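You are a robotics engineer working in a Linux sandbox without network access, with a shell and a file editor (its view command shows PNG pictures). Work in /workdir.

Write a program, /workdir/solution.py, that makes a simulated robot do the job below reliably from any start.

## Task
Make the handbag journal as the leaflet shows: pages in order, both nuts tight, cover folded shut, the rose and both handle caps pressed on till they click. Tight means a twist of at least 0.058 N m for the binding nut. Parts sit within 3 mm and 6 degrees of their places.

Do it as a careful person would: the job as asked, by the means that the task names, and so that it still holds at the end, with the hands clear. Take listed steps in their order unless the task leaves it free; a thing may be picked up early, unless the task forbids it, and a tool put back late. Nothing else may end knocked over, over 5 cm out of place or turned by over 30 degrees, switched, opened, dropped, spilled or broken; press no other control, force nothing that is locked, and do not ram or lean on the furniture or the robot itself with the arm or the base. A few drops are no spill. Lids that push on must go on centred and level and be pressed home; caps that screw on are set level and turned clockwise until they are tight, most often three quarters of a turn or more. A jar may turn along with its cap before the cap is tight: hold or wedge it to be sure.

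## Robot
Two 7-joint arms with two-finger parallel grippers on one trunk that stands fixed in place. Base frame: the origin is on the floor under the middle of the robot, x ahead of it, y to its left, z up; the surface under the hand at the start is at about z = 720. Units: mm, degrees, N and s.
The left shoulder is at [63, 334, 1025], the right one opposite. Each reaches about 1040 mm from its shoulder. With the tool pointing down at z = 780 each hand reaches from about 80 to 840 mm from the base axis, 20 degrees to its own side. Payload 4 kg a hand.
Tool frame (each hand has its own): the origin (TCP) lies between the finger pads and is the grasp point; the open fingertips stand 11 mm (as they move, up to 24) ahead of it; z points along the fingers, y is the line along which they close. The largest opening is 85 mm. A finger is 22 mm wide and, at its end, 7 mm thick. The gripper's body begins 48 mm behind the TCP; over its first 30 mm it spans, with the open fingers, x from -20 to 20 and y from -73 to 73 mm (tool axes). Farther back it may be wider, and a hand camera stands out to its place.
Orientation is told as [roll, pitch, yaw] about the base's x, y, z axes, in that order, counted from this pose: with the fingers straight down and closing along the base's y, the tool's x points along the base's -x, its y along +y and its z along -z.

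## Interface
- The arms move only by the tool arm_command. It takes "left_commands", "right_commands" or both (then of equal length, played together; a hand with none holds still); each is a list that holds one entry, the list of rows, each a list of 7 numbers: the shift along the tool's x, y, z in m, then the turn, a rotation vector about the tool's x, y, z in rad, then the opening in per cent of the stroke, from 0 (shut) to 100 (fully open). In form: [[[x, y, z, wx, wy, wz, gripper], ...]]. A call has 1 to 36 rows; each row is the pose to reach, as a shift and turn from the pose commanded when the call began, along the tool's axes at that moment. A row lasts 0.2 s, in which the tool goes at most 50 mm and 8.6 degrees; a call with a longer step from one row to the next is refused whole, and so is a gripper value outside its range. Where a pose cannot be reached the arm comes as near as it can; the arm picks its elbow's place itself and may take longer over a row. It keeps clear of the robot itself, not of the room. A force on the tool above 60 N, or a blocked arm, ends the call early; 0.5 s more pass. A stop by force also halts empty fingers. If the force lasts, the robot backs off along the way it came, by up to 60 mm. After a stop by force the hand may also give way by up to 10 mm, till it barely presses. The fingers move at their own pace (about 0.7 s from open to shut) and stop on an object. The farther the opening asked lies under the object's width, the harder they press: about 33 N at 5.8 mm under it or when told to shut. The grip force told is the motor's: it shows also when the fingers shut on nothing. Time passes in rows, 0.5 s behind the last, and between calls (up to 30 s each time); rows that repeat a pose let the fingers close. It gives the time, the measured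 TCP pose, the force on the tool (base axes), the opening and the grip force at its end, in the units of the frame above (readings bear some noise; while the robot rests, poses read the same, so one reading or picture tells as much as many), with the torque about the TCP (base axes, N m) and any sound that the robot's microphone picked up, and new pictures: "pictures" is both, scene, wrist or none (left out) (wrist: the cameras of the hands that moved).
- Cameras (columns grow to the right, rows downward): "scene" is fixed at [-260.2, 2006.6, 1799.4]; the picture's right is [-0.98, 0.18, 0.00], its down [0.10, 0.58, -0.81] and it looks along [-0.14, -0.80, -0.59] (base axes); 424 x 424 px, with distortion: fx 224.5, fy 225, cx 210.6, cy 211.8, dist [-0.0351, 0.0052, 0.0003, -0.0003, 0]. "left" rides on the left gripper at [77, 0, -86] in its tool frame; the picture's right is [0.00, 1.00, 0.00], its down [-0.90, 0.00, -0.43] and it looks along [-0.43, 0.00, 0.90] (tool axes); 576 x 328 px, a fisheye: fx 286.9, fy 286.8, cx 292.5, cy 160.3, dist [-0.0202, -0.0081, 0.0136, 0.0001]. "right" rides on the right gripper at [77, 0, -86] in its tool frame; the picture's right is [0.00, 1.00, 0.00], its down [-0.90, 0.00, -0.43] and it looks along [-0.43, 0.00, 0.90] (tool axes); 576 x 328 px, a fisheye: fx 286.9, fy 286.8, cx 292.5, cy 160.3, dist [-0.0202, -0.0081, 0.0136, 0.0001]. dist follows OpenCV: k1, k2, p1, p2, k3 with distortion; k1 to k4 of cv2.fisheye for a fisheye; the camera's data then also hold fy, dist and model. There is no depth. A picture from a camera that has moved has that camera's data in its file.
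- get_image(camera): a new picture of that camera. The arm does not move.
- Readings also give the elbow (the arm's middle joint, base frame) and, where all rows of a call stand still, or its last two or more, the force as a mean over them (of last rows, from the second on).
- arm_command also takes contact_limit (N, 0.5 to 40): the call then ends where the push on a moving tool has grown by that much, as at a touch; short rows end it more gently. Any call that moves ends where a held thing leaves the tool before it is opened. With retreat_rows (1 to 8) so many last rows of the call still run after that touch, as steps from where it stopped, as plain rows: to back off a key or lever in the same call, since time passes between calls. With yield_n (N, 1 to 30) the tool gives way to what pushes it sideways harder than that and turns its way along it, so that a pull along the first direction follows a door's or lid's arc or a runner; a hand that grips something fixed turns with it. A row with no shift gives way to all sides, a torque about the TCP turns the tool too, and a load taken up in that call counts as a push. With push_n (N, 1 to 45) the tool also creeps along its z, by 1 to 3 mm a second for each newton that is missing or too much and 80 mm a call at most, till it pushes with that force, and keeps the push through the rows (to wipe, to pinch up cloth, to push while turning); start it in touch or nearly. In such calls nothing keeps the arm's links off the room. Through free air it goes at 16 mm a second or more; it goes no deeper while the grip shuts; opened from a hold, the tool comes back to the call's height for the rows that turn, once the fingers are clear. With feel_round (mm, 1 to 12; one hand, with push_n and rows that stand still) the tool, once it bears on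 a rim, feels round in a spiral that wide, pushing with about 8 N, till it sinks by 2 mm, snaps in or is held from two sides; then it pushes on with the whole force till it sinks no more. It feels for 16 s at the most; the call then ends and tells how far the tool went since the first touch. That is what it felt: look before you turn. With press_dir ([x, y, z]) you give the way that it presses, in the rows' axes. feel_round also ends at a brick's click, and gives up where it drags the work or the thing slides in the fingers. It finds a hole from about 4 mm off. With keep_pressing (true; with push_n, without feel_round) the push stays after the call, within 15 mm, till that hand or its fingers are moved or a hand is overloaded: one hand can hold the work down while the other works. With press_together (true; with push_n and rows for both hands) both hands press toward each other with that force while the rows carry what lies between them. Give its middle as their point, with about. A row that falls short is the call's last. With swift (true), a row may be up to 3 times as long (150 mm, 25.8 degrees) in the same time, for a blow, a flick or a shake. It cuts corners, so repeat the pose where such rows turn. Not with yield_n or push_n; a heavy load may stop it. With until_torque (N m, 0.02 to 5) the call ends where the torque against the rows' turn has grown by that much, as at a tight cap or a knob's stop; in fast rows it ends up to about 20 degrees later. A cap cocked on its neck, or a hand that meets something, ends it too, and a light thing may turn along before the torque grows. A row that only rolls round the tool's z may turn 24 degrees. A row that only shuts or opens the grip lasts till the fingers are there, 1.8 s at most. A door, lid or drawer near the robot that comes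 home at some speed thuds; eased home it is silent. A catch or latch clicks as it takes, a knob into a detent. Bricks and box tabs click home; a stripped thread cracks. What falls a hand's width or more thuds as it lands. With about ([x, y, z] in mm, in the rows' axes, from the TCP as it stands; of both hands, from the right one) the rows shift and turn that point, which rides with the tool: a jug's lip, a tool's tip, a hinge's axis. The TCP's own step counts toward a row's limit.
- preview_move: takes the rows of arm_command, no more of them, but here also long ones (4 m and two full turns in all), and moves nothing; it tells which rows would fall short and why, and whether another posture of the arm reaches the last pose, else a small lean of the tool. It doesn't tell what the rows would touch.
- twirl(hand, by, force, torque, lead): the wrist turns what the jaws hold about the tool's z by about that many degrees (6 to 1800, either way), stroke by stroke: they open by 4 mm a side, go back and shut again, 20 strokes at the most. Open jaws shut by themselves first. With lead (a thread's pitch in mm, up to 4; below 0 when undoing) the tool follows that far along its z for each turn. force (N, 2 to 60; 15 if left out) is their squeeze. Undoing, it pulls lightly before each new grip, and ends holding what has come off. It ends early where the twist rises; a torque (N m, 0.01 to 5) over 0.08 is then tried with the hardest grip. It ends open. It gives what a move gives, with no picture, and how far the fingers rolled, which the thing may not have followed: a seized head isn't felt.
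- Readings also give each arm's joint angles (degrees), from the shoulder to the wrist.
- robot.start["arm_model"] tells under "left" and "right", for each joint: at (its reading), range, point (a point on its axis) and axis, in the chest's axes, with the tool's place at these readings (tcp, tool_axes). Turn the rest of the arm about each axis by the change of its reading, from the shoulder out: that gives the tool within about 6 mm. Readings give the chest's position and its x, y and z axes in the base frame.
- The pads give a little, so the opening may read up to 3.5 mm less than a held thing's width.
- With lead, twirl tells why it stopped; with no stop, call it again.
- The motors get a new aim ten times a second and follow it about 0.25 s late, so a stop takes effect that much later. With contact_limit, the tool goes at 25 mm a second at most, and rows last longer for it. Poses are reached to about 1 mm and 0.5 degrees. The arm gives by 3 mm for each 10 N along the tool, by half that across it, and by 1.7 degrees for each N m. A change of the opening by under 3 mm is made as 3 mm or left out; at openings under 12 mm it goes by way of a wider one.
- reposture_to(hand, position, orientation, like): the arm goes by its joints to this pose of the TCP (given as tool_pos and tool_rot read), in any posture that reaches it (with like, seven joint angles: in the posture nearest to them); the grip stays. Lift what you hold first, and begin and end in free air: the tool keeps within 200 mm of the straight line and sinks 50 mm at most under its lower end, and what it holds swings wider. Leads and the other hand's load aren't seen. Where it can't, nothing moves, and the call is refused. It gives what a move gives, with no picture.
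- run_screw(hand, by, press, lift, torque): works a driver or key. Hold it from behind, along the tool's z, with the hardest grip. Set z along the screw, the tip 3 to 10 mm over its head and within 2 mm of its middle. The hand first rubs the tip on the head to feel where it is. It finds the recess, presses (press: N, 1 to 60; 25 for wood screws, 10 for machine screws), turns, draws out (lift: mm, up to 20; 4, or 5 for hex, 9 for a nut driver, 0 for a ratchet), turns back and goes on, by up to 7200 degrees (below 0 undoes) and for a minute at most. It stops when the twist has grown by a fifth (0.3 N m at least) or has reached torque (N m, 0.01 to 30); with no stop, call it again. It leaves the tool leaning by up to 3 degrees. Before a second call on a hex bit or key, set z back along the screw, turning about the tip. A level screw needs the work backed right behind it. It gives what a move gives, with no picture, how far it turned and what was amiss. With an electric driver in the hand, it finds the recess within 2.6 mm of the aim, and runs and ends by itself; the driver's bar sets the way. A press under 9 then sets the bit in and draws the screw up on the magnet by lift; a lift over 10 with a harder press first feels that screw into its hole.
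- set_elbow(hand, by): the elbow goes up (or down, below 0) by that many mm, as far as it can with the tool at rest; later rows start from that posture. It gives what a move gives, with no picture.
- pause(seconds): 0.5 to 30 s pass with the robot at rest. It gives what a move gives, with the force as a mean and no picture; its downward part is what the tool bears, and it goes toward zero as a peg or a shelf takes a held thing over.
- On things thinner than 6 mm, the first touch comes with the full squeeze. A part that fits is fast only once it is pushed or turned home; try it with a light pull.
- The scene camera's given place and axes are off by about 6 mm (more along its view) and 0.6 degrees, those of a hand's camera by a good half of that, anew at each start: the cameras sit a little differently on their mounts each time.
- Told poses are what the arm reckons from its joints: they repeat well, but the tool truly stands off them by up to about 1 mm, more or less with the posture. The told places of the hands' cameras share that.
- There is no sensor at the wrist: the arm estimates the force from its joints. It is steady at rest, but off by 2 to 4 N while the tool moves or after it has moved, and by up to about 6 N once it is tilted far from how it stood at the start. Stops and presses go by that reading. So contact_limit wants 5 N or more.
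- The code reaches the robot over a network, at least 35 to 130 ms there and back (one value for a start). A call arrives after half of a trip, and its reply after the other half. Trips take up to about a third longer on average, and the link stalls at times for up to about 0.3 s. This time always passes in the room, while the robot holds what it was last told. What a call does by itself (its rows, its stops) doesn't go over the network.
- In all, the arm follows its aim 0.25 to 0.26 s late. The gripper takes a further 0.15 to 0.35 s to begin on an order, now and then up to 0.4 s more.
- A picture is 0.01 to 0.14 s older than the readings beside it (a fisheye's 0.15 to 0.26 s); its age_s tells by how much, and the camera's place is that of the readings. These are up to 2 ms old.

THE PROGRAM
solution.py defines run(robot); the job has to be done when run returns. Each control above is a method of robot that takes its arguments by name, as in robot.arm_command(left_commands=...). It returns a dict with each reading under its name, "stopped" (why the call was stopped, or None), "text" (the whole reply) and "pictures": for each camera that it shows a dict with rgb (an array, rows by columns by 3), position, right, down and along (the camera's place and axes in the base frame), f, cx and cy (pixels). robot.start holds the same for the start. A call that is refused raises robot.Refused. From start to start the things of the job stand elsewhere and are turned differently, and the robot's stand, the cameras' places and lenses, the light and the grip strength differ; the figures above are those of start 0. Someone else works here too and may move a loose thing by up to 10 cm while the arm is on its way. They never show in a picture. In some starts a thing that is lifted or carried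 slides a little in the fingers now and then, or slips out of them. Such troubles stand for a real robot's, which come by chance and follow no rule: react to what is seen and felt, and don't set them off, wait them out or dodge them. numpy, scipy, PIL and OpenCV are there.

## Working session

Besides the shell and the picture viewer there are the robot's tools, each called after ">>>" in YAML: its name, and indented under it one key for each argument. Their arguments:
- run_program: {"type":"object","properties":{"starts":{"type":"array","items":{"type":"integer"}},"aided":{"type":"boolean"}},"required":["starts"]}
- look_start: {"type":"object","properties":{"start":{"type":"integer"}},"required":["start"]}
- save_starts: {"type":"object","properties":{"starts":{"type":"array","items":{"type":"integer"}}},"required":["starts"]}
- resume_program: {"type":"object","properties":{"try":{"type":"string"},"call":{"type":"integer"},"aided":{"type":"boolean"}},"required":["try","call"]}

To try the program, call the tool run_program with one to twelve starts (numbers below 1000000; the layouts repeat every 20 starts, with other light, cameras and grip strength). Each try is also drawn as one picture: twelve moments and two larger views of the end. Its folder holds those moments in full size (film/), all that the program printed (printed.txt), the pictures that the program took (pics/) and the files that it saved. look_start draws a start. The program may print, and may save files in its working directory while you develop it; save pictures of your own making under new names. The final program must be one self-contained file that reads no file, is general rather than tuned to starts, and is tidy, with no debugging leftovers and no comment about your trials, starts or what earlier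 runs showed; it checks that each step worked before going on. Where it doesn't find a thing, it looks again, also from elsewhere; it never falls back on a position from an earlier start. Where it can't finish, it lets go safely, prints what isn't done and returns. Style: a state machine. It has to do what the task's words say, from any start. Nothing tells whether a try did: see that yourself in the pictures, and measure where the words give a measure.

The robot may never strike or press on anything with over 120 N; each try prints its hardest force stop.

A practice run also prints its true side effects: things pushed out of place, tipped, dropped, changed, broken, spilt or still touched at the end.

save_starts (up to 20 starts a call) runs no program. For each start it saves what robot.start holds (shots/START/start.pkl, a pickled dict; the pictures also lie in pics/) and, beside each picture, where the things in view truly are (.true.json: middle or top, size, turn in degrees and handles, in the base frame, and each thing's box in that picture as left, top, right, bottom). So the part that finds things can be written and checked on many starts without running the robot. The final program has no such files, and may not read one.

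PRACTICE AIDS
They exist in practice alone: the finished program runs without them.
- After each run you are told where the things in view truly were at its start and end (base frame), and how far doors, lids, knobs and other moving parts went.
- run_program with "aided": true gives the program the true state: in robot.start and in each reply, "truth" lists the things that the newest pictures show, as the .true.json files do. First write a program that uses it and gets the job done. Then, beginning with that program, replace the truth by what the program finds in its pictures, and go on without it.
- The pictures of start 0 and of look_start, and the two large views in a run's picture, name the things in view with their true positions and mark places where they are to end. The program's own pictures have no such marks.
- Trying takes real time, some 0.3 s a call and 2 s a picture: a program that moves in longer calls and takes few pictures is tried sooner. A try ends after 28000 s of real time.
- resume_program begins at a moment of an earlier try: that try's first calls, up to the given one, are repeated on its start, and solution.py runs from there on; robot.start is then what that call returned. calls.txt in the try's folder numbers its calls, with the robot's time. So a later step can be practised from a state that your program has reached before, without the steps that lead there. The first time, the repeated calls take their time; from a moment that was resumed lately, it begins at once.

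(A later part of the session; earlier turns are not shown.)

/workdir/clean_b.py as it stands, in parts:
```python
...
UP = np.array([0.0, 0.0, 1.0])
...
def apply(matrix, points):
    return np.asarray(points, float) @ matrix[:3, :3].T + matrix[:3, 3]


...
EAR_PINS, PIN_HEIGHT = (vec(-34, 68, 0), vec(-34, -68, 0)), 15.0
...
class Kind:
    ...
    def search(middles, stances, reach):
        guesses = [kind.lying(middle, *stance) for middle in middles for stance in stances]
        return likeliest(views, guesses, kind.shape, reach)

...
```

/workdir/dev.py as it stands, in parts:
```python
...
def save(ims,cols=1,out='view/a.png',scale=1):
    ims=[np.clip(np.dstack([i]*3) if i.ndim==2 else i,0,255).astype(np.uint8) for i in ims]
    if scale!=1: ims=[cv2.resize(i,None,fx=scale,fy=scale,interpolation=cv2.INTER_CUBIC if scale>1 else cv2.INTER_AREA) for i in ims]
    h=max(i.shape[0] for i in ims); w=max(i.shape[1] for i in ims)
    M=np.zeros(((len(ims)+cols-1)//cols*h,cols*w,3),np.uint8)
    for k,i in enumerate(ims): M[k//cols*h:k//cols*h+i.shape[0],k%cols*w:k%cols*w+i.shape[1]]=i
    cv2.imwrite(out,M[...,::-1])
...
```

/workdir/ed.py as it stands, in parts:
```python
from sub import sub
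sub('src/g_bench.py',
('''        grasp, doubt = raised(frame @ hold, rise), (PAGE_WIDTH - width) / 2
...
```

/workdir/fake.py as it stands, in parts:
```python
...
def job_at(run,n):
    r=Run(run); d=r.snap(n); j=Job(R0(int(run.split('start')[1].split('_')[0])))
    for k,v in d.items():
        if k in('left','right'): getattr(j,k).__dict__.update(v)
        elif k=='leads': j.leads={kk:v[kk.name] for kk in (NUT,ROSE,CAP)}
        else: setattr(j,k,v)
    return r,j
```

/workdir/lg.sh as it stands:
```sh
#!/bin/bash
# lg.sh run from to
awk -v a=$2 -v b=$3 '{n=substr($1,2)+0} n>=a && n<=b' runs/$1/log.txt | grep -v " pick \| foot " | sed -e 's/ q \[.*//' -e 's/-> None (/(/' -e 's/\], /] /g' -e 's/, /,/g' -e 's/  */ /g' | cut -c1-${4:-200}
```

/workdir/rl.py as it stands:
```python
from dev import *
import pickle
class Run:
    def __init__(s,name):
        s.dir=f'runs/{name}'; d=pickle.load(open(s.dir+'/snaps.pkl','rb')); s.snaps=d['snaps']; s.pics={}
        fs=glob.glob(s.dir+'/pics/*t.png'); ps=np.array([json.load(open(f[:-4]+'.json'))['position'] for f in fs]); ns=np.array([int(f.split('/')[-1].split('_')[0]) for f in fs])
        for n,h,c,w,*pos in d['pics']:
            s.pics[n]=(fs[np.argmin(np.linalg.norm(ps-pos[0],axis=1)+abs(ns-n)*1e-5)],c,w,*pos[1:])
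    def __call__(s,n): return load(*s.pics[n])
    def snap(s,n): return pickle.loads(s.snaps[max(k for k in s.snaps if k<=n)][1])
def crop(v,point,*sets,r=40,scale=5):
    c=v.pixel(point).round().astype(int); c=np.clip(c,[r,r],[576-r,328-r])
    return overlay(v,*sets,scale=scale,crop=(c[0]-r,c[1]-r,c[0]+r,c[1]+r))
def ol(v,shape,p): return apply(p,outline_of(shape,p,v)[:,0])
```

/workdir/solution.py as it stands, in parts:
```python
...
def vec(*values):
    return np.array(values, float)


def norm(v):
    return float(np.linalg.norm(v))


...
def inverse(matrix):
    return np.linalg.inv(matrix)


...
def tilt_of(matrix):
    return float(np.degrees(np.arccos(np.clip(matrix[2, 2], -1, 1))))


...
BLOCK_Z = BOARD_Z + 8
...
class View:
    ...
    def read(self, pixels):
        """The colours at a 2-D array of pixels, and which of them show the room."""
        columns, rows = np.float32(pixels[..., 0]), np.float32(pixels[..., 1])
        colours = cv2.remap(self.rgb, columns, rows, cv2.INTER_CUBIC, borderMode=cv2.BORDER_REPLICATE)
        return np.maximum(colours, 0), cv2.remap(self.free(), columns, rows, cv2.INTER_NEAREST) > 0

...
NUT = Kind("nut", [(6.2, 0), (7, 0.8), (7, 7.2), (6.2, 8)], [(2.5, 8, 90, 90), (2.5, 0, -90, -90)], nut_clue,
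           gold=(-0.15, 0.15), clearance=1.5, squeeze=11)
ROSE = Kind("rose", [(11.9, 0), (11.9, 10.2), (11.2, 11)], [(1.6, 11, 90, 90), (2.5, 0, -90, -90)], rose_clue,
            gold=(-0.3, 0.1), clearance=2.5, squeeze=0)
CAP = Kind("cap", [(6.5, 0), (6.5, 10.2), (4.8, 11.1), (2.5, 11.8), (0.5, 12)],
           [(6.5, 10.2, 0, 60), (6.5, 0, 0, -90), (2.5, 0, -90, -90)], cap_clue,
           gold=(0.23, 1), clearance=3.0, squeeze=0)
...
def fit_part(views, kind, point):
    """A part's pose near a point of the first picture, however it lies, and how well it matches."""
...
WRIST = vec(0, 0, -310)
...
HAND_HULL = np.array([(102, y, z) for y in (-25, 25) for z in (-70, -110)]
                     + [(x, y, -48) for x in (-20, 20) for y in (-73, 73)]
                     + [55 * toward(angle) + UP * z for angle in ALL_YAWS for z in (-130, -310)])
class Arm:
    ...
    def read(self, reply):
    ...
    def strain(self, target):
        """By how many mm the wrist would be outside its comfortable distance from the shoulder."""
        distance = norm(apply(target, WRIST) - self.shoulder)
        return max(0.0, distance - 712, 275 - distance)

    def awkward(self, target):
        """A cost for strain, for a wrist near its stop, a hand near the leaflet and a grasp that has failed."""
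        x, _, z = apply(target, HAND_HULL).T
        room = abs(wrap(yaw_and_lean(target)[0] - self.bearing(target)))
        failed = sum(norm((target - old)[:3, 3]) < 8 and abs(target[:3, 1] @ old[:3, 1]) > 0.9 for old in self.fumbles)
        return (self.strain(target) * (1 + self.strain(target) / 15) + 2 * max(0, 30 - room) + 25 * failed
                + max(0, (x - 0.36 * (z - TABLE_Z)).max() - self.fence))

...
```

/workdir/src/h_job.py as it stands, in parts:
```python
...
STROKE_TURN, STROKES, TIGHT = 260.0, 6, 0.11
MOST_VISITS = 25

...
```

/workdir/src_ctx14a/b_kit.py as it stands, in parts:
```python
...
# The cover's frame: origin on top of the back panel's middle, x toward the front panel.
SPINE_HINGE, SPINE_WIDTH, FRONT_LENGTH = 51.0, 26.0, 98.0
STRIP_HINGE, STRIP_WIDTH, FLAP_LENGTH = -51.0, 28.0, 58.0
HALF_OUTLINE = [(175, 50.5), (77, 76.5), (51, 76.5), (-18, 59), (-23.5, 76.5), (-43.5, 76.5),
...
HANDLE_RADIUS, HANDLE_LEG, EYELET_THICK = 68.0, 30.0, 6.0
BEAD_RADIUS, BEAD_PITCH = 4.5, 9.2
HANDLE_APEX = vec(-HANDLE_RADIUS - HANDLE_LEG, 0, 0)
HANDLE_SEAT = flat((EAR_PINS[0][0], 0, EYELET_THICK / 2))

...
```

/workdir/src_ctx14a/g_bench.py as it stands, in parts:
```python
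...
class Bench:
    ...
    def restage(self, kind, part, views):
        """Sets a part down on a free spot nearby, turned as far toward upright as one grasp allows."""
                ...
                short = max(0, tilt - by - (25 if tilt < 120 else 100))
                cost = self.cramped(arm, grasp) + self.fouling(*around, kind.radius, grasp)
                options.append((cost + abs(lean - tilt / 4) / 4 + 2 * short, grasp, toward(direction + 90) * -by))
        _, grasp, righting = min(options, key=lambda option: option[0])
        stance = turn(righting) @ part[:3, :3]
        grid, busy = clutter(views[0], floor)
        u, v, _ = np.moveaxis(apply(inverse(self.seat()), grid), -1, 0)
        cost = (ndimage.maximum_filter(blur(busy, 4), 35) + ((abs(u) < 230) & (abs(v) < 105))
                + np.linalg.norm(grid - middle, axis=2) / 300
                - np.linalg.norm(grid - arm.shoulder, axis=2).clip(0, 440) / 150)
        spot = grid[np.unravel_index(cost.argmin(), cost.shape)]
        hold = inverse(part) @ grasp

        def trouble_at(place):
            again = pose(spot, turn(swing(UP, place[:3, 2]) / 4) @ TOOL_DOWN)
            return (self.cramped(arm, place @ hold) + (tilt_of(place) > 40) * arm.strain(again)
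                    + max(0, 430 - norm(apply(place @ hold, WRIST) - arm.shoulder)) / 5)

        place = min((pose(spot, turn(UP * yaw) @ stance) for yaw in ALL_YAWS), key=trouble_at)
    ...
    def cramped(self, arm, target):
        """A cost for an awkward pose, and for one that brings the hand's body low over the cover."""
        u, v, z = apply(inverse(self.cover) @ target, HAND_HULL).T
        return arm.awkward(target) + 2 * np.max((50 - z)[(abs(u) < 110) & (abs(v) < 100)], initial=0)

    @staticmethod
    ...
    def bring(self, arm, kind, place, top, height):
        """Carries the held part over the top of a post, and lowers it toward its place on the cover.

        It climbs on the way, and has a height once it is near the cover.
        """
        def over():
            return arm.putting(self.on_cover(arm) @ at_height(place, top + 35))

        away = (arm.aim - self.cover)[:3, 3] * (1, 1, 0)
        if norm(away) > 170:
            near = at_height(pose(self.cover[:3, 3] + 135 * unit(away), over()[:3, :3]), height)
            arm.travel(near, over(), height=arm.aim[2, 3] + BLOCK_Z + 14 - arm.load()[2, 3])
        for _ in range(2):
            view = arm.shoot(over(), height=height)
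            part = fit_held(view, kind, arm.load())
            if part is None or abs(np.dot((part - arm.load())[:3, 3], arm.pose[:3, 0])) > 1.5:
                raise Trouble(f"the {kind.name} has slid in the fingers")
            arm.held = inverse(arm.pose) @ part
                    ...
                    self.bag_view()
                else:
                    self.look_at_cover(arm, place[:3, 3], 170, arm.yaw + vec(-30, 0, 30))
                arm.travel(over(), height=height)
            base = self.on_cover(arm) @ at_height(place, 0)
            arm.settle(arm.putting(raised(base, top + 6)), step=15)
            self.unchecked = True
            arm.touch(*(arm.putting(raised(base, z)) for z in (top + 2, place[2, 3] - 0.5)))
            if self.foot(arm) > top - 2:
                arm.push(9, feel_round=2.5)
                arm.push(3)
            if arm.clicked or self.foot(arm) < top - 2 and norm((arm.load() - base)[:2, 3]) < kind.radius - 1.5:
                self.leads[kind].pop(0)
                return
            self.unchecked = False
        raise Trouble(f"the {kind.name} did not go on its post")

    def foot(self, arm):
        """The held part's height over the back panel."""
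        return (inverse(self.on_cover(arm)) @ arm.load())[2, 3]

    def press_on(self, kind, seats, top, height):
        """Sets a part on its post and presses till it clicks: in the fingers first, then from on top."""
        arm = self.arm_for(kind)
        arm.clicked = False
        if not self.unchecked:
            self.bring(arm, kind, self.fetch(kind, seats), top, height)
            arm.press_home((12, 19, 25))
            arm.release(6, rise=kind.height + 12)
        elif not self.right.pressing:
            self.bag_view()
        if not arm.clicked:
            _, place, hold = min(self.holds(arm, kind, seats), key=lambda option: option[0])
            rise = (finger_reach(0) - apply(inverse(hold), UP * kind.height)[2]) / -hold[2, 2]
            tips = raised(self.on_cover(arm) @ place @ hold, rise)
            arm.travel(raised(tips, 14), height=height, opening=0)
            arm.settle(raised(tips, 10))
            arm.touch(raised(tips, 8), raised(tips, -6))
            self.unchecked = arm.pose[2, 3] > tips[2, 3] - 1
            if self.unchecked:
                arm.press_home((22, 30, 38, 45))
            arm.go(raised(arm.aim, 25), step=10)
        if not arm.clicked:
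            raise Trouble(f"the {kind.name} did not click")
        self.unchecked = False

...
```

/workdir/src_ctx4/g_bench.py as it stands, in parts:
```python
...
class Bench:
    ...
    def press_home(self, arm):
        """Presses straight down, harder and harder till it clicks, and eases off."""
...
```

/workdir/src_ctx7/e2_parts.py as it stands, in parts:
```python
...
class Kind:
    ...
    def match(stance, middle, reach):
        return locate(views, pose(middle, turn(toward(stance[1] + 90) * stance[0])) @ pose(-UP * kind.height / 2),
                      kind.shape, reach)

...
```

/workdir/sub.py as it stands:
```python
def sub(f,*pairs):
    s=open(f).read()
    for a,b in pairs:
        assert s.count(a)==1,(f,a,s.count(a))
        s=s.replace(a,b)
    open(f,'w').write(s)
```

```bash
cd /workdir; ./lg.sh 044_start262 410 456 230 | grep -v "locate\|fit_edges" | head -45; echo ......; ./lg.sh 044_start262 598 643 200 | grep -v "locate\|fit_edges" | head -50
```

```text
[414 913s] left touch ([417.4,215.3,765.1] 30.0,180.0) ([417.4,215.3,750.6] 30.0,180.0) -> False ([418.0,215.1,750.0] 30.0,179.8) w 40.2 g 0.1 F [0.6,1.0,1.6]
[416 915s] left grip 0 ([418.6,214.8,751.9] 30.0,179.8) w 23.8 g 37.8 F [0.8,0.0,2.0]
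[419 921s] fit_held V419 rose ([549.8,-127.1,805.7] -89.7,0.3) -> ([550.9,-127.1,805.7] -89.7,0.3)
[419 921s] fit_bag V419 ([549.6,-104.5,734.6] 90.5,0.0) -> ([552.5,-106.2,734.6] 90.7,0.0)
[421 925s] left touch ([552.7,-127.5,798.3] 90.7,179.8) ([552.7,-127.5,788.6] 90.7,179.8) -> True ([553.0,-127.9,792.0] 90.7,179.8) w 23.8 g 37.2 F [0.5,1.6,4.3]
[422 927s] left push 12 ([553.4,-128.7,791.9] 90.7,179.6) w 23.8 g 38.2 F [0.2,2.2,11.5]
[423 930s] left push 19 ([554.2,-129.8,791.8] 90.6,179.5) w 23.8 g 37.7 F [-1.4,3.0,19.1]
[424 932s] left push 25 ([555.9,-129.6,789.3] 90.7,179.3) w 23.8 g 37.7 F [-1.3,4.0,24.5]
[425 934s] left push 3 ([553.6,-128.2,789.1] 90.7,179.6) w 23.8 g 37.7 F [1.8,0.6,3.6]
[426 935s] left grip 29.8 ([553.9,-127.5,788.0] 90.8,179.6) w 30.0 g 0.0 F [3.1,0.2,1.9]
[432 942s] left touch ([552.8,-128.2,806.0] 90.7,180.0) ([552.8,-128.2,792.0] 90.7,180.0) -> True ([553.5,-128.6,794.3] 90.7,179.9) w 0.0 g 28.1 F [0.4,0.7,4.2]
[433 943s] XX Trouble the rose did not click
[433 943s] == PRESS_ROSE real 2215
[434 947s] leads rose V434 [(0.47,562,5),(0.46,535,38),(0.45,499,7),(0.35,271,117),(0.29,272,165),(0.26,535,-20)]
[435 949s] leads rose V435 [(0.47,562,5),(0.46,535,38),(0.45,499,7),(0.35,271,117),(0.29,272,165),(0.26,535,-20)]
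[436 952s] leads rose V436 [(0.47,562,5),(0.46,535,38),(0.45,499,7),(0.35,271,117),(0.29,272,165),(0.26,535,-20)]
[437 954s] leads rose V437 [(0.62,542,-108),(0.47,562,5),(0.46,535,38),(0.45,499,7),(0.35,271,117),(0.29,272,165)]
[441 962s] fit_part ['V439','V441'] rose [547.32,-100.43,732.0] -> [([554.4,-98.6,771.7] 0.0,180.0),0.65]
[441 962s] weakest_side ['V439','V441'] -> 0.58
[445 973s] left touch ([546.1,-104.4,801.0] -135.0,154.0) ([546.1,-104.4,786.5] -135.0,154.0) -> False ([545.8,-104.3,786.0] -134.8,154.0) w 40.2 g 0.1 F [1.3,1.5,1.8]
[447 975s] left grip 0 ([546.5,-104.7,788.4] -134.8,154.0) w 22.2 g 37.5 F [1.4,1.6,0.7]
[449 979s] ! arm_command stops so far: 1,the hardest at 73 N|stopped in row 12 (left hand): the force on the tool passed its limit at 73 N (the readings are from after the stop) (hand on the other arm); the commanded pose is now t
[449 979s] XX Trouble the left arm stopped: stopped in row 12 (left hand): the force on the tool passed its limit at 73 N (the readings are from after the stop) (hand on the other arm); the commanded pose is now the measured one
[450 980s] ! arm_command stops so far: 1,the hardest at 73 N
[451 982s] ! arm_command stops so far: 1,the hardest at 73 N
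[452 983s] ! arm_command stops so far: 1,the hardest at 73 N
[453 986s] ! arm_command stops so far: 1,the hardest at 73 N
[453 986s] left touch ([546.5,-104.7,788.4] -134.8,154.0) -> False ([547.0,-105.6,789.4] -135.0,154.1) w 22.2 g 37.2 F [0.5,2.5,2.0]
[454 987s] ! arm_command stops so far: 1,the hardest at 73 N
[454 987s] left grip 28.2 ([547.0,-105.5,789.5] -135.0,154.1) w 28.1 g 0.0 F [0.5,2.6,2.1]
[455 989s] ! arm_command stops so far: 1,the hardest at 73 N
[455 989s] == PRESS_ROSE real 2368
[456 991s] ! arm_command stops so far: 1,the hardest at 73 N
......
[598 1295s] ! arm_command stops so far: 1,the hardest at 73 N
[598 1295s] right push 3 ([643.6,-146.9,768.6] 173.3,173.8) w 12.9 g 37.6 F [4.9,1.5,5.0]
[599 1296s] ! arm_command stops so far: 1,the hardest at 73 N
[599 1296s] right grip 18.9 ([643.0,-147.1,769.4] 173.3,173.7) w 18.3 g 0.1 F [3.0,2.2,0.5]
[600 1298s] ! arm_command stops so far: 1,the hardest at 73 N
[601 1298s] ! arm_command stops so far: 1,the hardest at 73 N
[602 1299s] ! arm_command stops so far: 1,the hardest at 73 N
[603 1300s] ! arm_command stops so far: 1,the hardest at 73 N
[604 1301s] ! arm_command stops so far: 1,the hardest at 73 N
[606 1304s] right touch ([640.0,-146.9,785.8] 173.5,168.0) ([640.0,-146.9,771.8] 173.5,168.0) -> True ([640.5,-146.5,779.6] 173.3,168.0) w 0.0 g 28.1 F [2.1,1.1,3.1]
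[607 1307s] ! arm_command stops so far: 1,the hardest at 73 N
[607 1307s] right push 22 ([648.2,-145.9,772.0] 173.2,166.8) w 0.0 g 27.5 F [7.8,1.7,21.3]
[608 1310s] ! arm_command stops so far: 1,the hardest at 73 N
[608 1310s] right push 30 ([649.7,-145.3,770.8] 173.2,166.6) w 0.0 g 27.7 F [6.1,0.7,29.9]
[609 1312s] ! arm_command stops so far: 1,the hardest at 73 N
[609 1312s] right push 38 ([651.2,-144.5,769.1] 173.3,166.2) w 0.0 g 27.9 F [5.1,-0.6,38.3]
[610 1315s] ! arm_command stops so far: 1,the hardest at 73 N
[610 1315s] right push 45 ([651.2,-144.1,768.9] 173.2,166.1) w 0.0 g 27.6 F [2.5,-1.7,44.6]
[611 1316s] ! arm_command stops so far: 1,the hardest at 73 N
[611 1316s] right push 3 ([644.1,-145.4,774.3] 173.3,167.3) w 0.0 g 27.6 F [5.7,0.9,10.5]
[612 1317s] ! arm_command stops so far: 1,the hardest at 73 N
[612 1317s] XX Trouble the cap did not click
[613 1318s] ! arm_command stops so far: 1,the hardest at 73 N
[613 1318s] right grip 6.0 ([640.5,-147.0,792.5] 173.3,167.9) w 5.9 g 0.0 F [2.7,3.0,0.8]
[614 1320s] ! arm_command stops so far: 1,the hardest at 73 N
[614 1320s] == PRESS_CAPS real 3167
[615 1323s] ! arm_command stops so far: 1,the hardest at 73 N
[615 1323s] fit_bag V615 ([568.8,-123.4,735.4] 98.5,0.0) -> ([569.3,-127.8,735.4] 101.4,0.0)
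[616 1326s] ! arm_command stops so far: 1,the hardest at 73 N
[617 1327s] ! arm_command stops so far: 1,the hardest at 73 N
[618 1328s] ! arm_command stops so far: 1,the hardest at 73 N
[620 1332s] right touch ([641.6,-147.6,785.8] 176.4,168.0) ([641.6,-147.6,771.8] 176.4,168.0) -> True ([642.1,-146.8,779.6] 176.5,168.1) w 0.0 g 27.3 F [1.6,2.5,1.6]
[621 1334s] ! arm_command stops so far: 1,the hardest at 73 N
[621 1334s] right push 22 ([648.4,-146.7,771.2] 176.5,167.2) w 0.0 g 27.8 F [7.1,2.2,21.3]
[622 1337s] ! arm_command stops so far: 1,the hardest at 73 N
[622 1337s] right push 30 ([649.7,-146.4,769.9] 176.4,166.9) w 0.0 g 27.9 F [7.5,1.5,30.5]
[623 1339s] ! arm_command stops so far: 1,the hardest at 73 N
[623 1339s] right push 38 ([650.5,-146.1,769.2] 176.4,166.7) w 0.0 g 27.6 F [5.5,-0.6,37.8]
[624 1342s] ! arm_command stops so far: 1,the hardest at 73 N
[624 1342s] right push 45 ([650.5,-145.8,769.1] 176.4,166.6) w 0.0 g 27.8 F [2.3,-1.9,45.7]
[625 1343s] ! arm_command stops so far: 1,the hardest at 73 N
[625 1343s] right push 3 ([645.1,-146.1,773.4] 176.6,167.6) w 0.0 g 27.9 F [6.7,2.5,9.3]
[626 1345s] ! arm_command stops so far: 1,the hardest at 73 N
[626 1345s] XX Trouble the cap did not click
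[627 1346s] ! arm_command stops so far: 1,the hardest at 73 N
[627 1346s] right grip 6.0 ([642.4,-147.6,793.8] 176.5,168.1) w 5.9 g 0.0 F [3.2,0.4,2.8]
[628 1347s] ! arm_command stops so far: 1,the hardest at 73 N
[628 1347s] == PRESS_CAPS real 3229
[629 1351s] ! arm_command stops so far: 1,the hardest at 73 N
[629 1351s] fit_bag V629 ([569.3,-127.8,735.4] 101.4,0.0) -> ([570.4,-126.7,735.4] 100.3,0.0)
```

View /workdir/view/a.png

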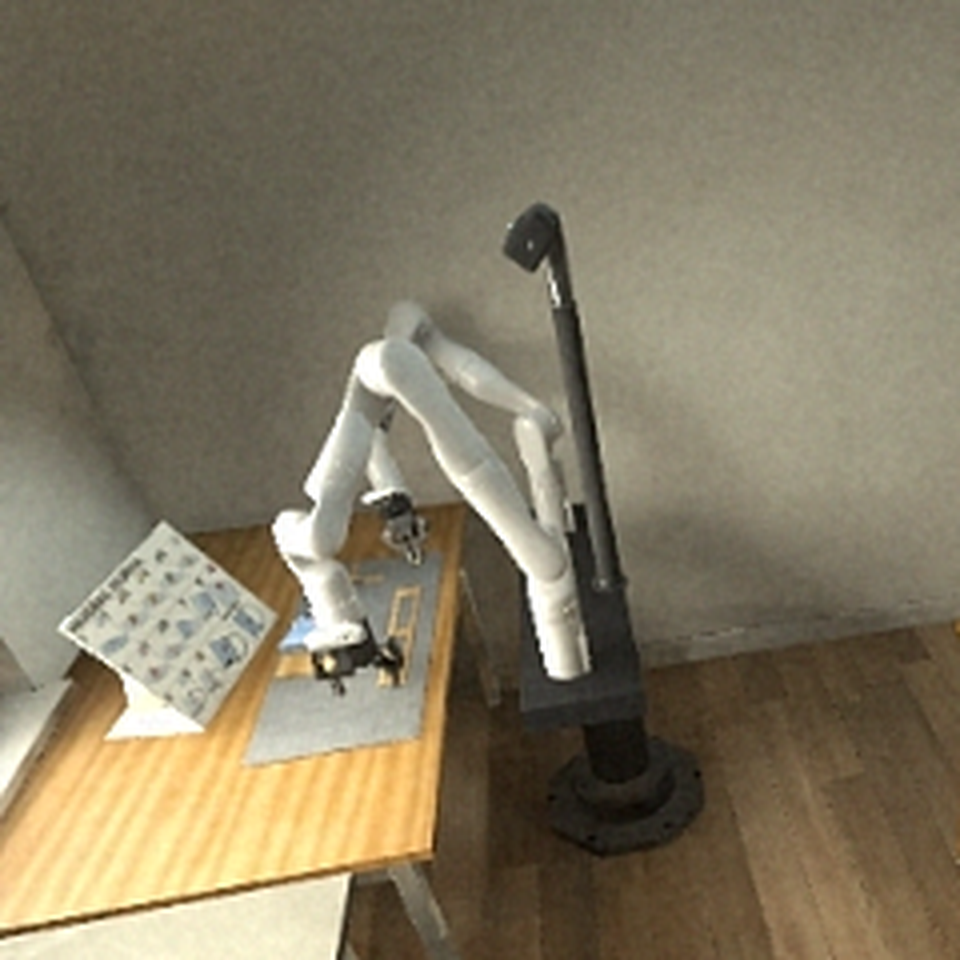

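```bash
cd /workdir; ls runs/044_start281/pics/*right.png | tail -50 | head -14 | tr '\n' ' '; python3 - <<'E'
from rl import *
R=Run('044_start281'); s=R.snap(506); c=s['right']['bias']@s['cover']
p=apply(c,EAR_PINS[0]+UP*10)
save([crop(R(n),p,r=70,scale=4) for n in (489,507,508,509,510,511)],cols=3)
print(p)
E
cat fake.py | head -30
```

```text
runs/044_start281/pics/517_right.png runs/044_start281/pics/527_right.png runs/044_start281/pics/529_right.png runs/044_start281/pics/531_right.png runs/044_start281/pics/534_right.png runs/044_start281/pics/537_right.png runs/044_start281/pics/544_right.png runs/044_start281/pics/563_right.png runs/044_start281/pics/564_right.png runs/044_start281/pics/565_right.png runs/044_start281/pics/566_right.png runs/044_start281/pics/567_right.png runs/044_start281/pics/568_right.png runs/044_start281/pics/569_right.png [541.91 138.8  745.21]
from rl import *
exec(''.join(open(f).read() for f in sorted(glob.glob('/workdir/src/[f-h]*.py'))))
class R0:
    def __init__(s,n): s.start=pickle.load(open(f'shots/{n%20}/start.pkl','rb'))
    class Refused(Exception): pass
def job_at(run,n):
    r=Run(run); d=r.snap(n); j=Job(R0(int(run.split('start')[1].split('_')[0])))
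    for k,v in d.items():
        if k in('left','right'): getattr(j,k).__dict__.update(v)
        elif k=='leads': j.leads={kk:v[kk.name] for kk in (NUT,ROSE,CAP)}
        else: setattr(j,k,v)
    return r,j
```

View /workdir/view/a.png

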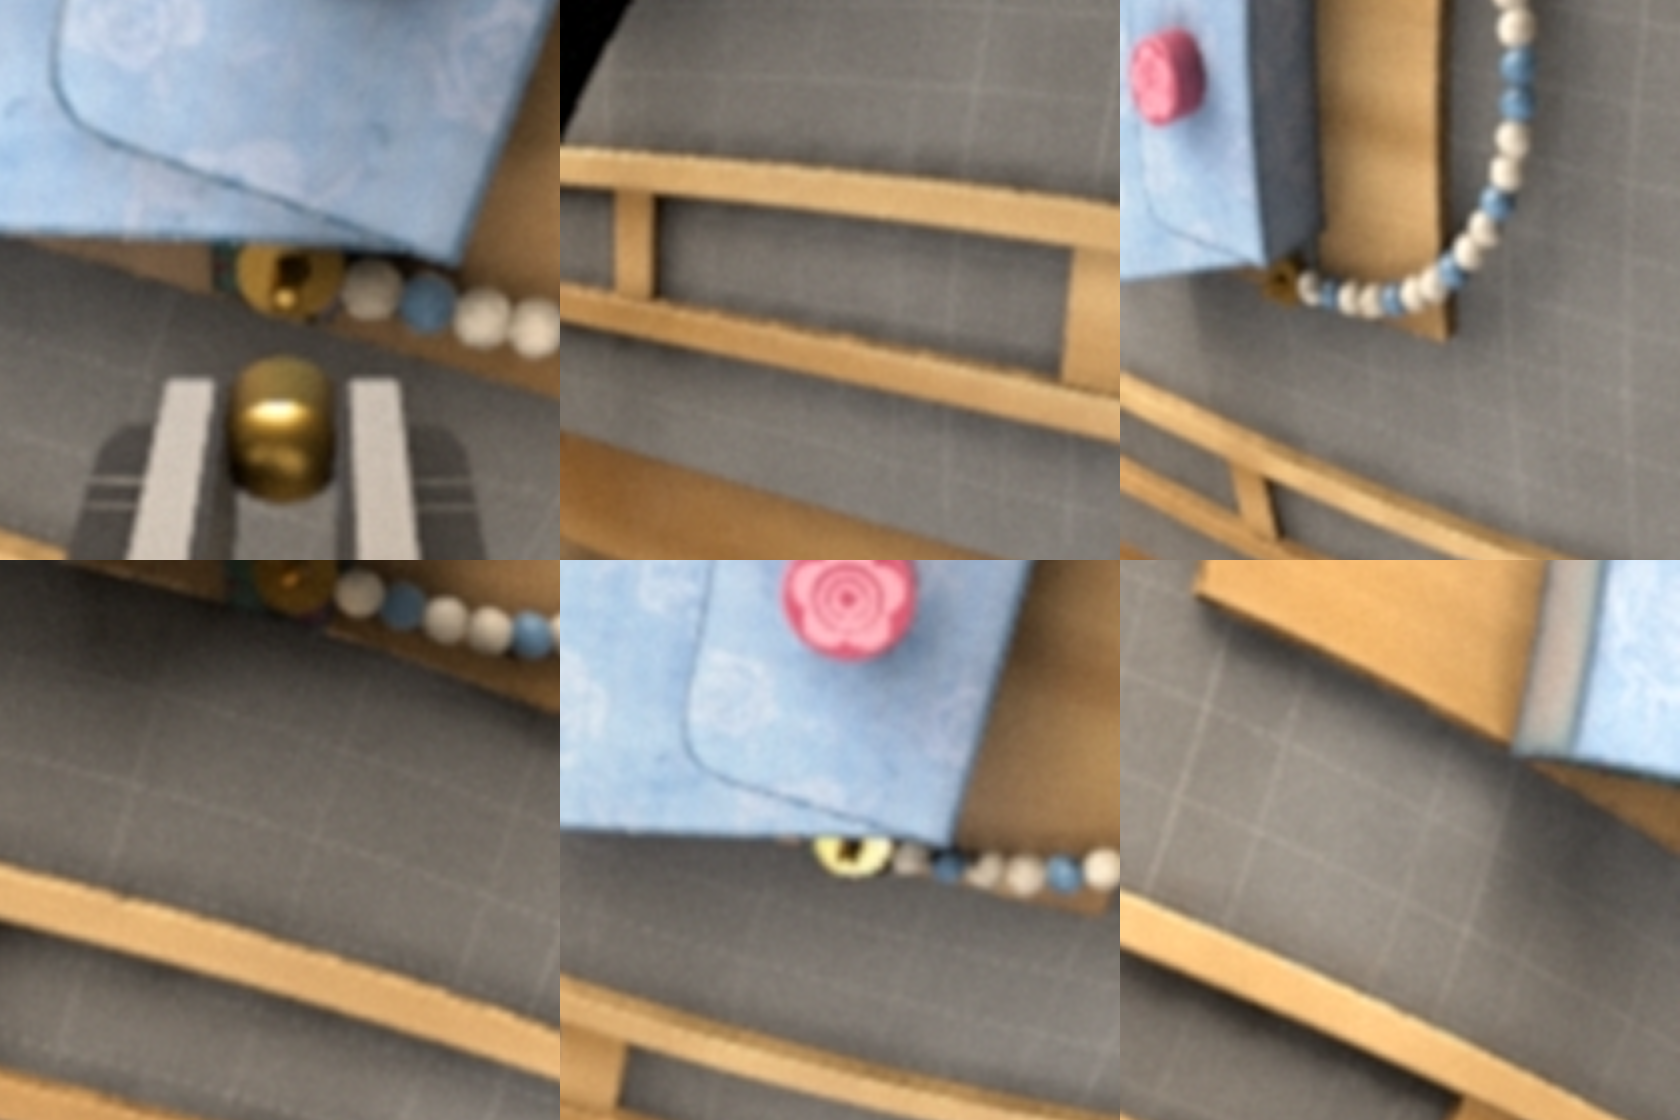

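```bash
cd /workdir; python3 - <<'E'
import glob,re
for d in sorted(glob.glob('runs/044_*')+glob.glob('runs/03[347]_*')):
    st=None;out=[];cur=None
    for l in open(d+'/log.txt'):
        m=re.search(r'== (\w+)',l)
        if m: st=m[1]; cur=None
        if st not in('PRESS_ROSE','PRESS_CAPS'): continue
        m=re.search(r' foot \w+ -> ([\d.\-]+)',l)
        if m:
            if cur is None: cur=[st[6],m[1],'']; out.append(cur)
        if cur is not None:
            m=re.search(r' push (\d+)',l)
            if m and m[1]=='9': cur[2]+='F'
            if 'did not click' in l: cur[2]+='NOCLICK'
    print(d[5:],' '.join(f'{a}{b}{c}' for a,b,c in out))
E
```

```text
033_start212 R29.5 C7.56 C7.18
033_start213 R29.73 C6.95 C7.15
033_start214 R29.42 C7.5 C7.91
033_start215 R29.65 C6.73 C7.07
033_start216 R29.48 C7.61 C7.66
033_start217 R29.5 C8.04 C9.69
033_start218 R29.74 C14.32F
033_start219 R28.91 C7.58 C7.32
033_start220 R30.01 C6.87 C6.82
033_start221 R29.44
033_start222 R30.36 C6.89 C7.69
033_start223 R29.72 C7.42 C7.6
034_start224 
034_start225 R29.36 C7.21 C7.98
034_start227 R30.19 C7.09 C7.16
034_start230 R29.86 C7.22 C8.35
034_start231 
034_start233 R28.98 C7.45 C7.65
034_start234 R30.4 C8.53 C8.19
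034_start235 R29.93 C6.94 C7.21
034_start236 
034_start238 R30.0 C7.55 C8.01
034_start241 R29.33 C7.57 C6.93
034_start242 R29.96 C7.46 C6.74
037_start226 R29.39 C7.4 C13.41F
037_start228 R29.81 C7.65 C7.07
037_start229 R29.98 C6.87 C7.37
037_start232 
037_start236 R29.03 C7.36 C7.62
037_start237 R29.46 C7.66 C7.14
037_start238 R30.21 C7.42 C6.87
037_start239 R30.04 C7.3 C7.68
037_start240 R29.8 C7.76 C7.8
037_start243 R28.96 C7.13 C7.3
037_start251 R29.32 C7.27
037_start256 R30.05 C7.74 C8.22
044_start262 R31.18NOCLICK R30.18 C6.42NOCLICK C7.95
044_start267 R29.48 C7.25 C7.6
044_start272 R29.63 C7.07 C7.34
044_start273 R29.18 C7.81 C8.38
044_start274 R30.16 C7.02 C7.63
044_start275 R29.91 C7.27 C7.01
044_start276 R29.46 C6.78 C6.56
044_start277 R29.68 C7.47 C7.6
044_start278 R30.01 C7.75 C7.5
044_start279 R29.21 C7.64 C7.2
044_start280 R30.49 C8.03 C7.43
044_start281 R29.92 C14.33F C12.62NOCLICK
```

```bash
cd /workdir; python3 - <<'E'
from sub import sub
sub('src/g_bench.py',
('''        away = (arm.aim - self.cover)[:3, 3] * (1, 1, 0)
''','''        threaded = min(top - 2, (top + place[2, 3]) / 2)
        away = (arm.aim - self.cover)[:3, 3] * (1, 1, 0)
'''),
("            if self.foot(arm) > top - 2:\n","            if self.foot(arm) > threaded:\n"),
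("arm.clicked or self.foot(arm) < top - 2 and","arm.clicked or self.foot(arm) < threaded and"),
('''                arm.press_home((22, 30, 38, 45))
''','''                arm.press_home((22, 30, 38, 45))
            else:
                arm.let_go_at = vec(*tips[:2, 3], BLOCK_Z)
'''),
('''                + np.linalg.norm(grid - middle, axis=2) / 300
''','''                + self.right.pressing * (u < 20) + np.linalg.norm(grid - middle, axis=2) / 300
'''),
('''            return (self.cramped(arm, place @ hold) + (tilt_of(place) > 40) * arm.strain(again)
                    + max(0, 430 - norm(apply(place @ hold, WRIST) - arm.shoulder)) / 5)
''','''            wrist = apply(place @ hold, WRIST)
            outward = arm.side * (wrist - spot)[1] * (not self.right.pressing)      # the elbow swings out with it
            return (self.cramped(arm, place @ hold) + (tilt_of(place) > 40) * arm.strain(again)
                    + max(0, 430 - norm(wrist - arm.shoulder)) / 5 + max(0, outward - 60) / 4)
'''),
('''        """A cost for an awkward pose, and for one that brings the hand's body low over the cover."""
        u, v, z = apply(inverse(self.cover) @ target, HAND_HULL).T
        return arm.awkward(target) + 2 * np.max((50 - z)[(abs(u) < 110) & (abs(v) < 100)], initial=0)
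''','''        """A cost for an awkward pose, and for a hand low over the cover or near the one that holds the flap."""
        u, v, z = apply(inverse(self.cover) @ target, HAND_HULL).T
        return (arm.awkward(target) + 2 * np.max((50 - z)[(abs(u) < 110) & (abs(v) < 100)], initial=0)
                + self.right.pressing * max(0, -60 - u.min()))
'''))
E
./mk.sh src/[a-z]*.py; awk 'length>120' solution.py | wc -l; python3 -m pyflakes solution.py 2>&1 | head
cat > t_rs.py <<'E'
import sys
from fake import *
class Done(Exception): pass
def tryit(run,kindname,state):
    L=open(f'runs/{run}/log.txt').read().split('\n'); st=None
    for l in L:
        m=re.match(r'\[(\d+) .*== (\w+)',l)
        if m: st=(int(m[1]),m[2])
        m=re.search(r"fit_part \[(.*?)\] (\w+) \[(.*?)\]",l)
        if m and st[1]==state and m[2]==kindname and not re.search(r', 0\.0\), [\d.]+\]$',l.strip()):
            r,j=job_at(run,st[0]); vs=[r(int(x)) for x in re.findall(r'V(\d+)',m[1])]
            kind={'cap':CAP,'rose':ROSE,'nut':NUT}[kindname]
            part,sc=fit_part(vs,kind,vec(*eval('['+m[3]+']')))
            if sc<.33 or tilt_of(part)<10: continue
            arm=j.right if kind is CAP else j.left; j.use=lambda a:a
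            def take(a,k,p,v,g): a.held=inverse(g)@p; a.aim=g; print(run,kindname,'tilt',round(tilt_of(part)),'grasp',P(g),'wrist',apply(g,WRIST).round(),end=' ')
            def travel(t,**k): print('-> place',P(t),'wrist',apply(t,WRIST).round(),'strain',round(arm.strain(t))); raise Done
            j.take_part=take; arm.travel=travel
            try: j.restage(kind,part,vs)
            except Done: return
for a in (('044_start278','cap','PRESS_CAPS'),('044_start273','cap','PRESS_CAPS'),('044_start262','rose','PRESS_ROSE'),('044_start276','nut','SET_NUTS'),('034_start238','cap','PRESS_CAPS'),('037_start238','cap','PRESS_CAPS'),('037_start251','cap','PRESS_CAPS')): tryit(*a)
E
timeout 150 python3 t_rs.py
```

```text
0
python3.13: No module named pyflakes
044_start278 cap tilt 87 grasp ([513.08, -375.66, 746.48], -89.39, 160.0) wrist [ 514. -482. 1038.] -> place ([516.0, -315.44, 763.85], -104.39, 136.0) wrist [ 570. -107.  987.] strain 0
044_start273 cap tilt 86 grasp ([340.22, -208.37, 753.18], 119.11, 160.0) wrist [ 289. -116. 1044.] -> place ([342.59, -166.79, 763.79], -60.89, 136.0) wrist [238.  21. 987.] strain 0
044_start262 rose tilt 180 grasp ([558.37, -91.78, 788.01], 60.0, 154.0) wrist [ 626.   26. 1067.] -> place ([655.13, -72.22, 765.09], -105.0, 126.0) wrist [720. 170. 947.] strain 0
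044_start276 nut tilt 38 grasp ([350.42, 350.93, 746.39], 8.37, 180.0) wrist [ 350.  351. 1056.] -> place ([385.34, 333.1, 765.47], -6.63, 170.0) wrist [ 439.  327. 1071.] strain 0
034_start238 cap tilt 88 grasp ([513.09, -375.8, 747.02], -93.75, 160.0) wrist [ 506. -482. 1038.] -> place ([514.2, -315.15, 763.9], -93.75, 136.0) wrist [ 528. -100.  987.] strain 0
037_start238 cap tilt 180 grasp ([508.1, -336.36, 752.92], -135.0, 154.0) wrist [ 412. -432. 1032.] -> place ([561.79, -317.66, 759.82], -120.0, 126.0) wrist [ 687. -100.  942.] strain 0
037_start251 cap tilt 87 grasp ([313.98, -392.34, 744.86], -177.23, 180.0) wrist [ 314. -392. 1055.] -> place ([373.29, -394.59, 763.12], -117.23, 136.0) wrist [ 472. -203.  986.] strain 0
```

```bash
cd /workdir; sed -i 's/^MOST_VISITS = 25/MOST_VISITS = 16/' src/h_job.py; ./mk.sh src/[a-z]*.py; cp solution.py clean_c.py; python3 - <<'E'
import ast,builtins,symtable
src=open('solution.py').read(); g={}; exec(compile(src,'solution.py','exec'),g)
def walk(t):
    for s in t.get_symbols():
        if s.is_global() and s.is_referenced() and s.get_name() not in g and not hasattr(builtins,s.get_name()): print('undefined',s.get_name(),t.get_name())
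    for c in t.get_children(): walk(c)
walk(symtable.symtable(src,'s','exec'))
import re
for n in g:
    if not n.startswith('__') and len(re.findall(r'\b'+n+r'\b',src))<2: print('unused',n)
print(len(src.split('\n')),'lines; max',max(map(len,src.split('\n'))))
E
grep -n "open(\|pickle\|print(\|imwrite" solution.py | grep -v fit_open; head -22 solution.py
```

```text
undefined x top
undefined y top
undefined posts top
undefined height top
undefined post top
undefined z top
undefined hole top
undefined direction top
undefined tilt top
undefined k top
undefined angle top
unused FRONT_LENGTH
unused FLAP_LENGTH
unused HANDLE_APEX
2187 lines; max 120
345:def cover_print(points):
367:PRINT = blur(cover_print(PRINT_GRID), 1.4)
382:    template = pattern(blur(cover_print(cells), 3)[::4, ::4], area) / np.float32(area.sum())
2177:            print(f"Trouble while {state.value}: {trouble}")
2184:        print("The journal is finished.")
2186:        print("Not done:", ", ".join(later.value for later in list(State)[list(State).index(state):-1]))
"""Assembles the handbag journal with two arms and their hand cameras.

Units are mm, degrees and N. A pose is a 4 x 4 matrix in the base frame.
"""
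from collections import Counter
from enum import Enum

import cv2
import numpy as np
from scipy import ndimage
from scipy.optimize import least_squares, linear_sum_assignment
from scipy.spatial.transform import Rotation

# ---------------------------------------------------------------- geometry

UP = np.array([0.0, 0.0, 1.0])
TOOL_DOWN = np.diag([-1.0, 1.0, -1.0])


def vec(*values):
    return np.array(values, float)
```

```bash
cd /workdir; python3 - <<'E'
from sub import sub
sub('src/b_kit.py',
("SPINE_HINGE, SPINE_WIDTH, FRONT_LENGTH = 51.0, 26.0, 98.0","SPINE_HINGE, SPINE_WIDTH = 51.0, 26.0"),
("STRIP_HINGE, STRIP_WIDTH, FLAP_LENGTH = -51.0, 28.0, 58.0","STRIP_HINGE, STRIP_WIDTH = -51.0, 28.0"),
("HANDLE_APEX = vec(-HANDLE_RADIUS - HANDLE_LEG, 0, 0)\n",""))
E
./mk.sh src/[a-z]*.py; cp solution.py clean_c.py; python3 -c "
exec(open('solution.py').read()); print('loads', SPINE_WIDTH, STRIP_WIDTH)"; grep -c "FRONT_LENGTH\|FLAP_LENGTH\|HANDLE_APEX" solution.py; diff clean_a.py solution.py | grep '^>' 
```

```text
loads 26.0 28.0
0
> SPINE_HINGE, SPINE_WIDTH = 51.0, 26.0
> STRIP_HINGE, STRIP_WIDTH = -51.0, 28.0
> CLASP_SHAPE = copies(PIN_SHAPE, [CLASP_POST + UP * (CLASP_HEIGHT - PIN_HEIGHT)])
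> def flap_shut(view, bag):
>     """Whether a picture shows the clasp post standing out of the flap, which a finger presses down."""
>     bag, post = locate([view], bag, CLASP_SHAPE, 10)
>     _, flap = locate([view], bag, lambda eye: flap_edges(SAG), 5, 0.5, (-2, 0, 2))
>     return min(post, flap) > 0.21
> 
> 
>                 + self.right.pressing * (u < 20) + np.linalg.norm(grid - middle, axis=2) / 300
>             wrist = apply(place @ hold, WRIST)
>             outward = arm.side * (wrist - spot)[1] * (not self.right.pressing)      # the elbow swings out with it
>                     + max(0, 430 - norm(wrist - arm.shoulder)) / 5 + max(0, outward - 60) / 4)
>         """A cost for an awkward pose, and for a hand low over the cover or near the one that holds the flap."""
>         return (arm.awkward(target) + 2 * np.max((50 - z)[(abs(u) < 110) & (abs(v) < 100)], initial=0)
>                 + self.right.pressing * max(0, -60 - u.min()))
>         threaded = min(top - 2, (top + place[2, 3]) / 2)
>             if self.foot(arm) > threaded:
>             if arm.clicked or self.foot(arm) < threaded and norm((arm.load() - base)[:2, 3]) < kind.radius - 1.5:
>             else:
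>                 arm.let_go_at = vec(*tips[:2, 3], BLOCK_Z)
> MOST_VISITS = 16
>         if not (23.5 < z < 29.8 and flap_shut(arm.view(), self.on_cover(arm))):
```

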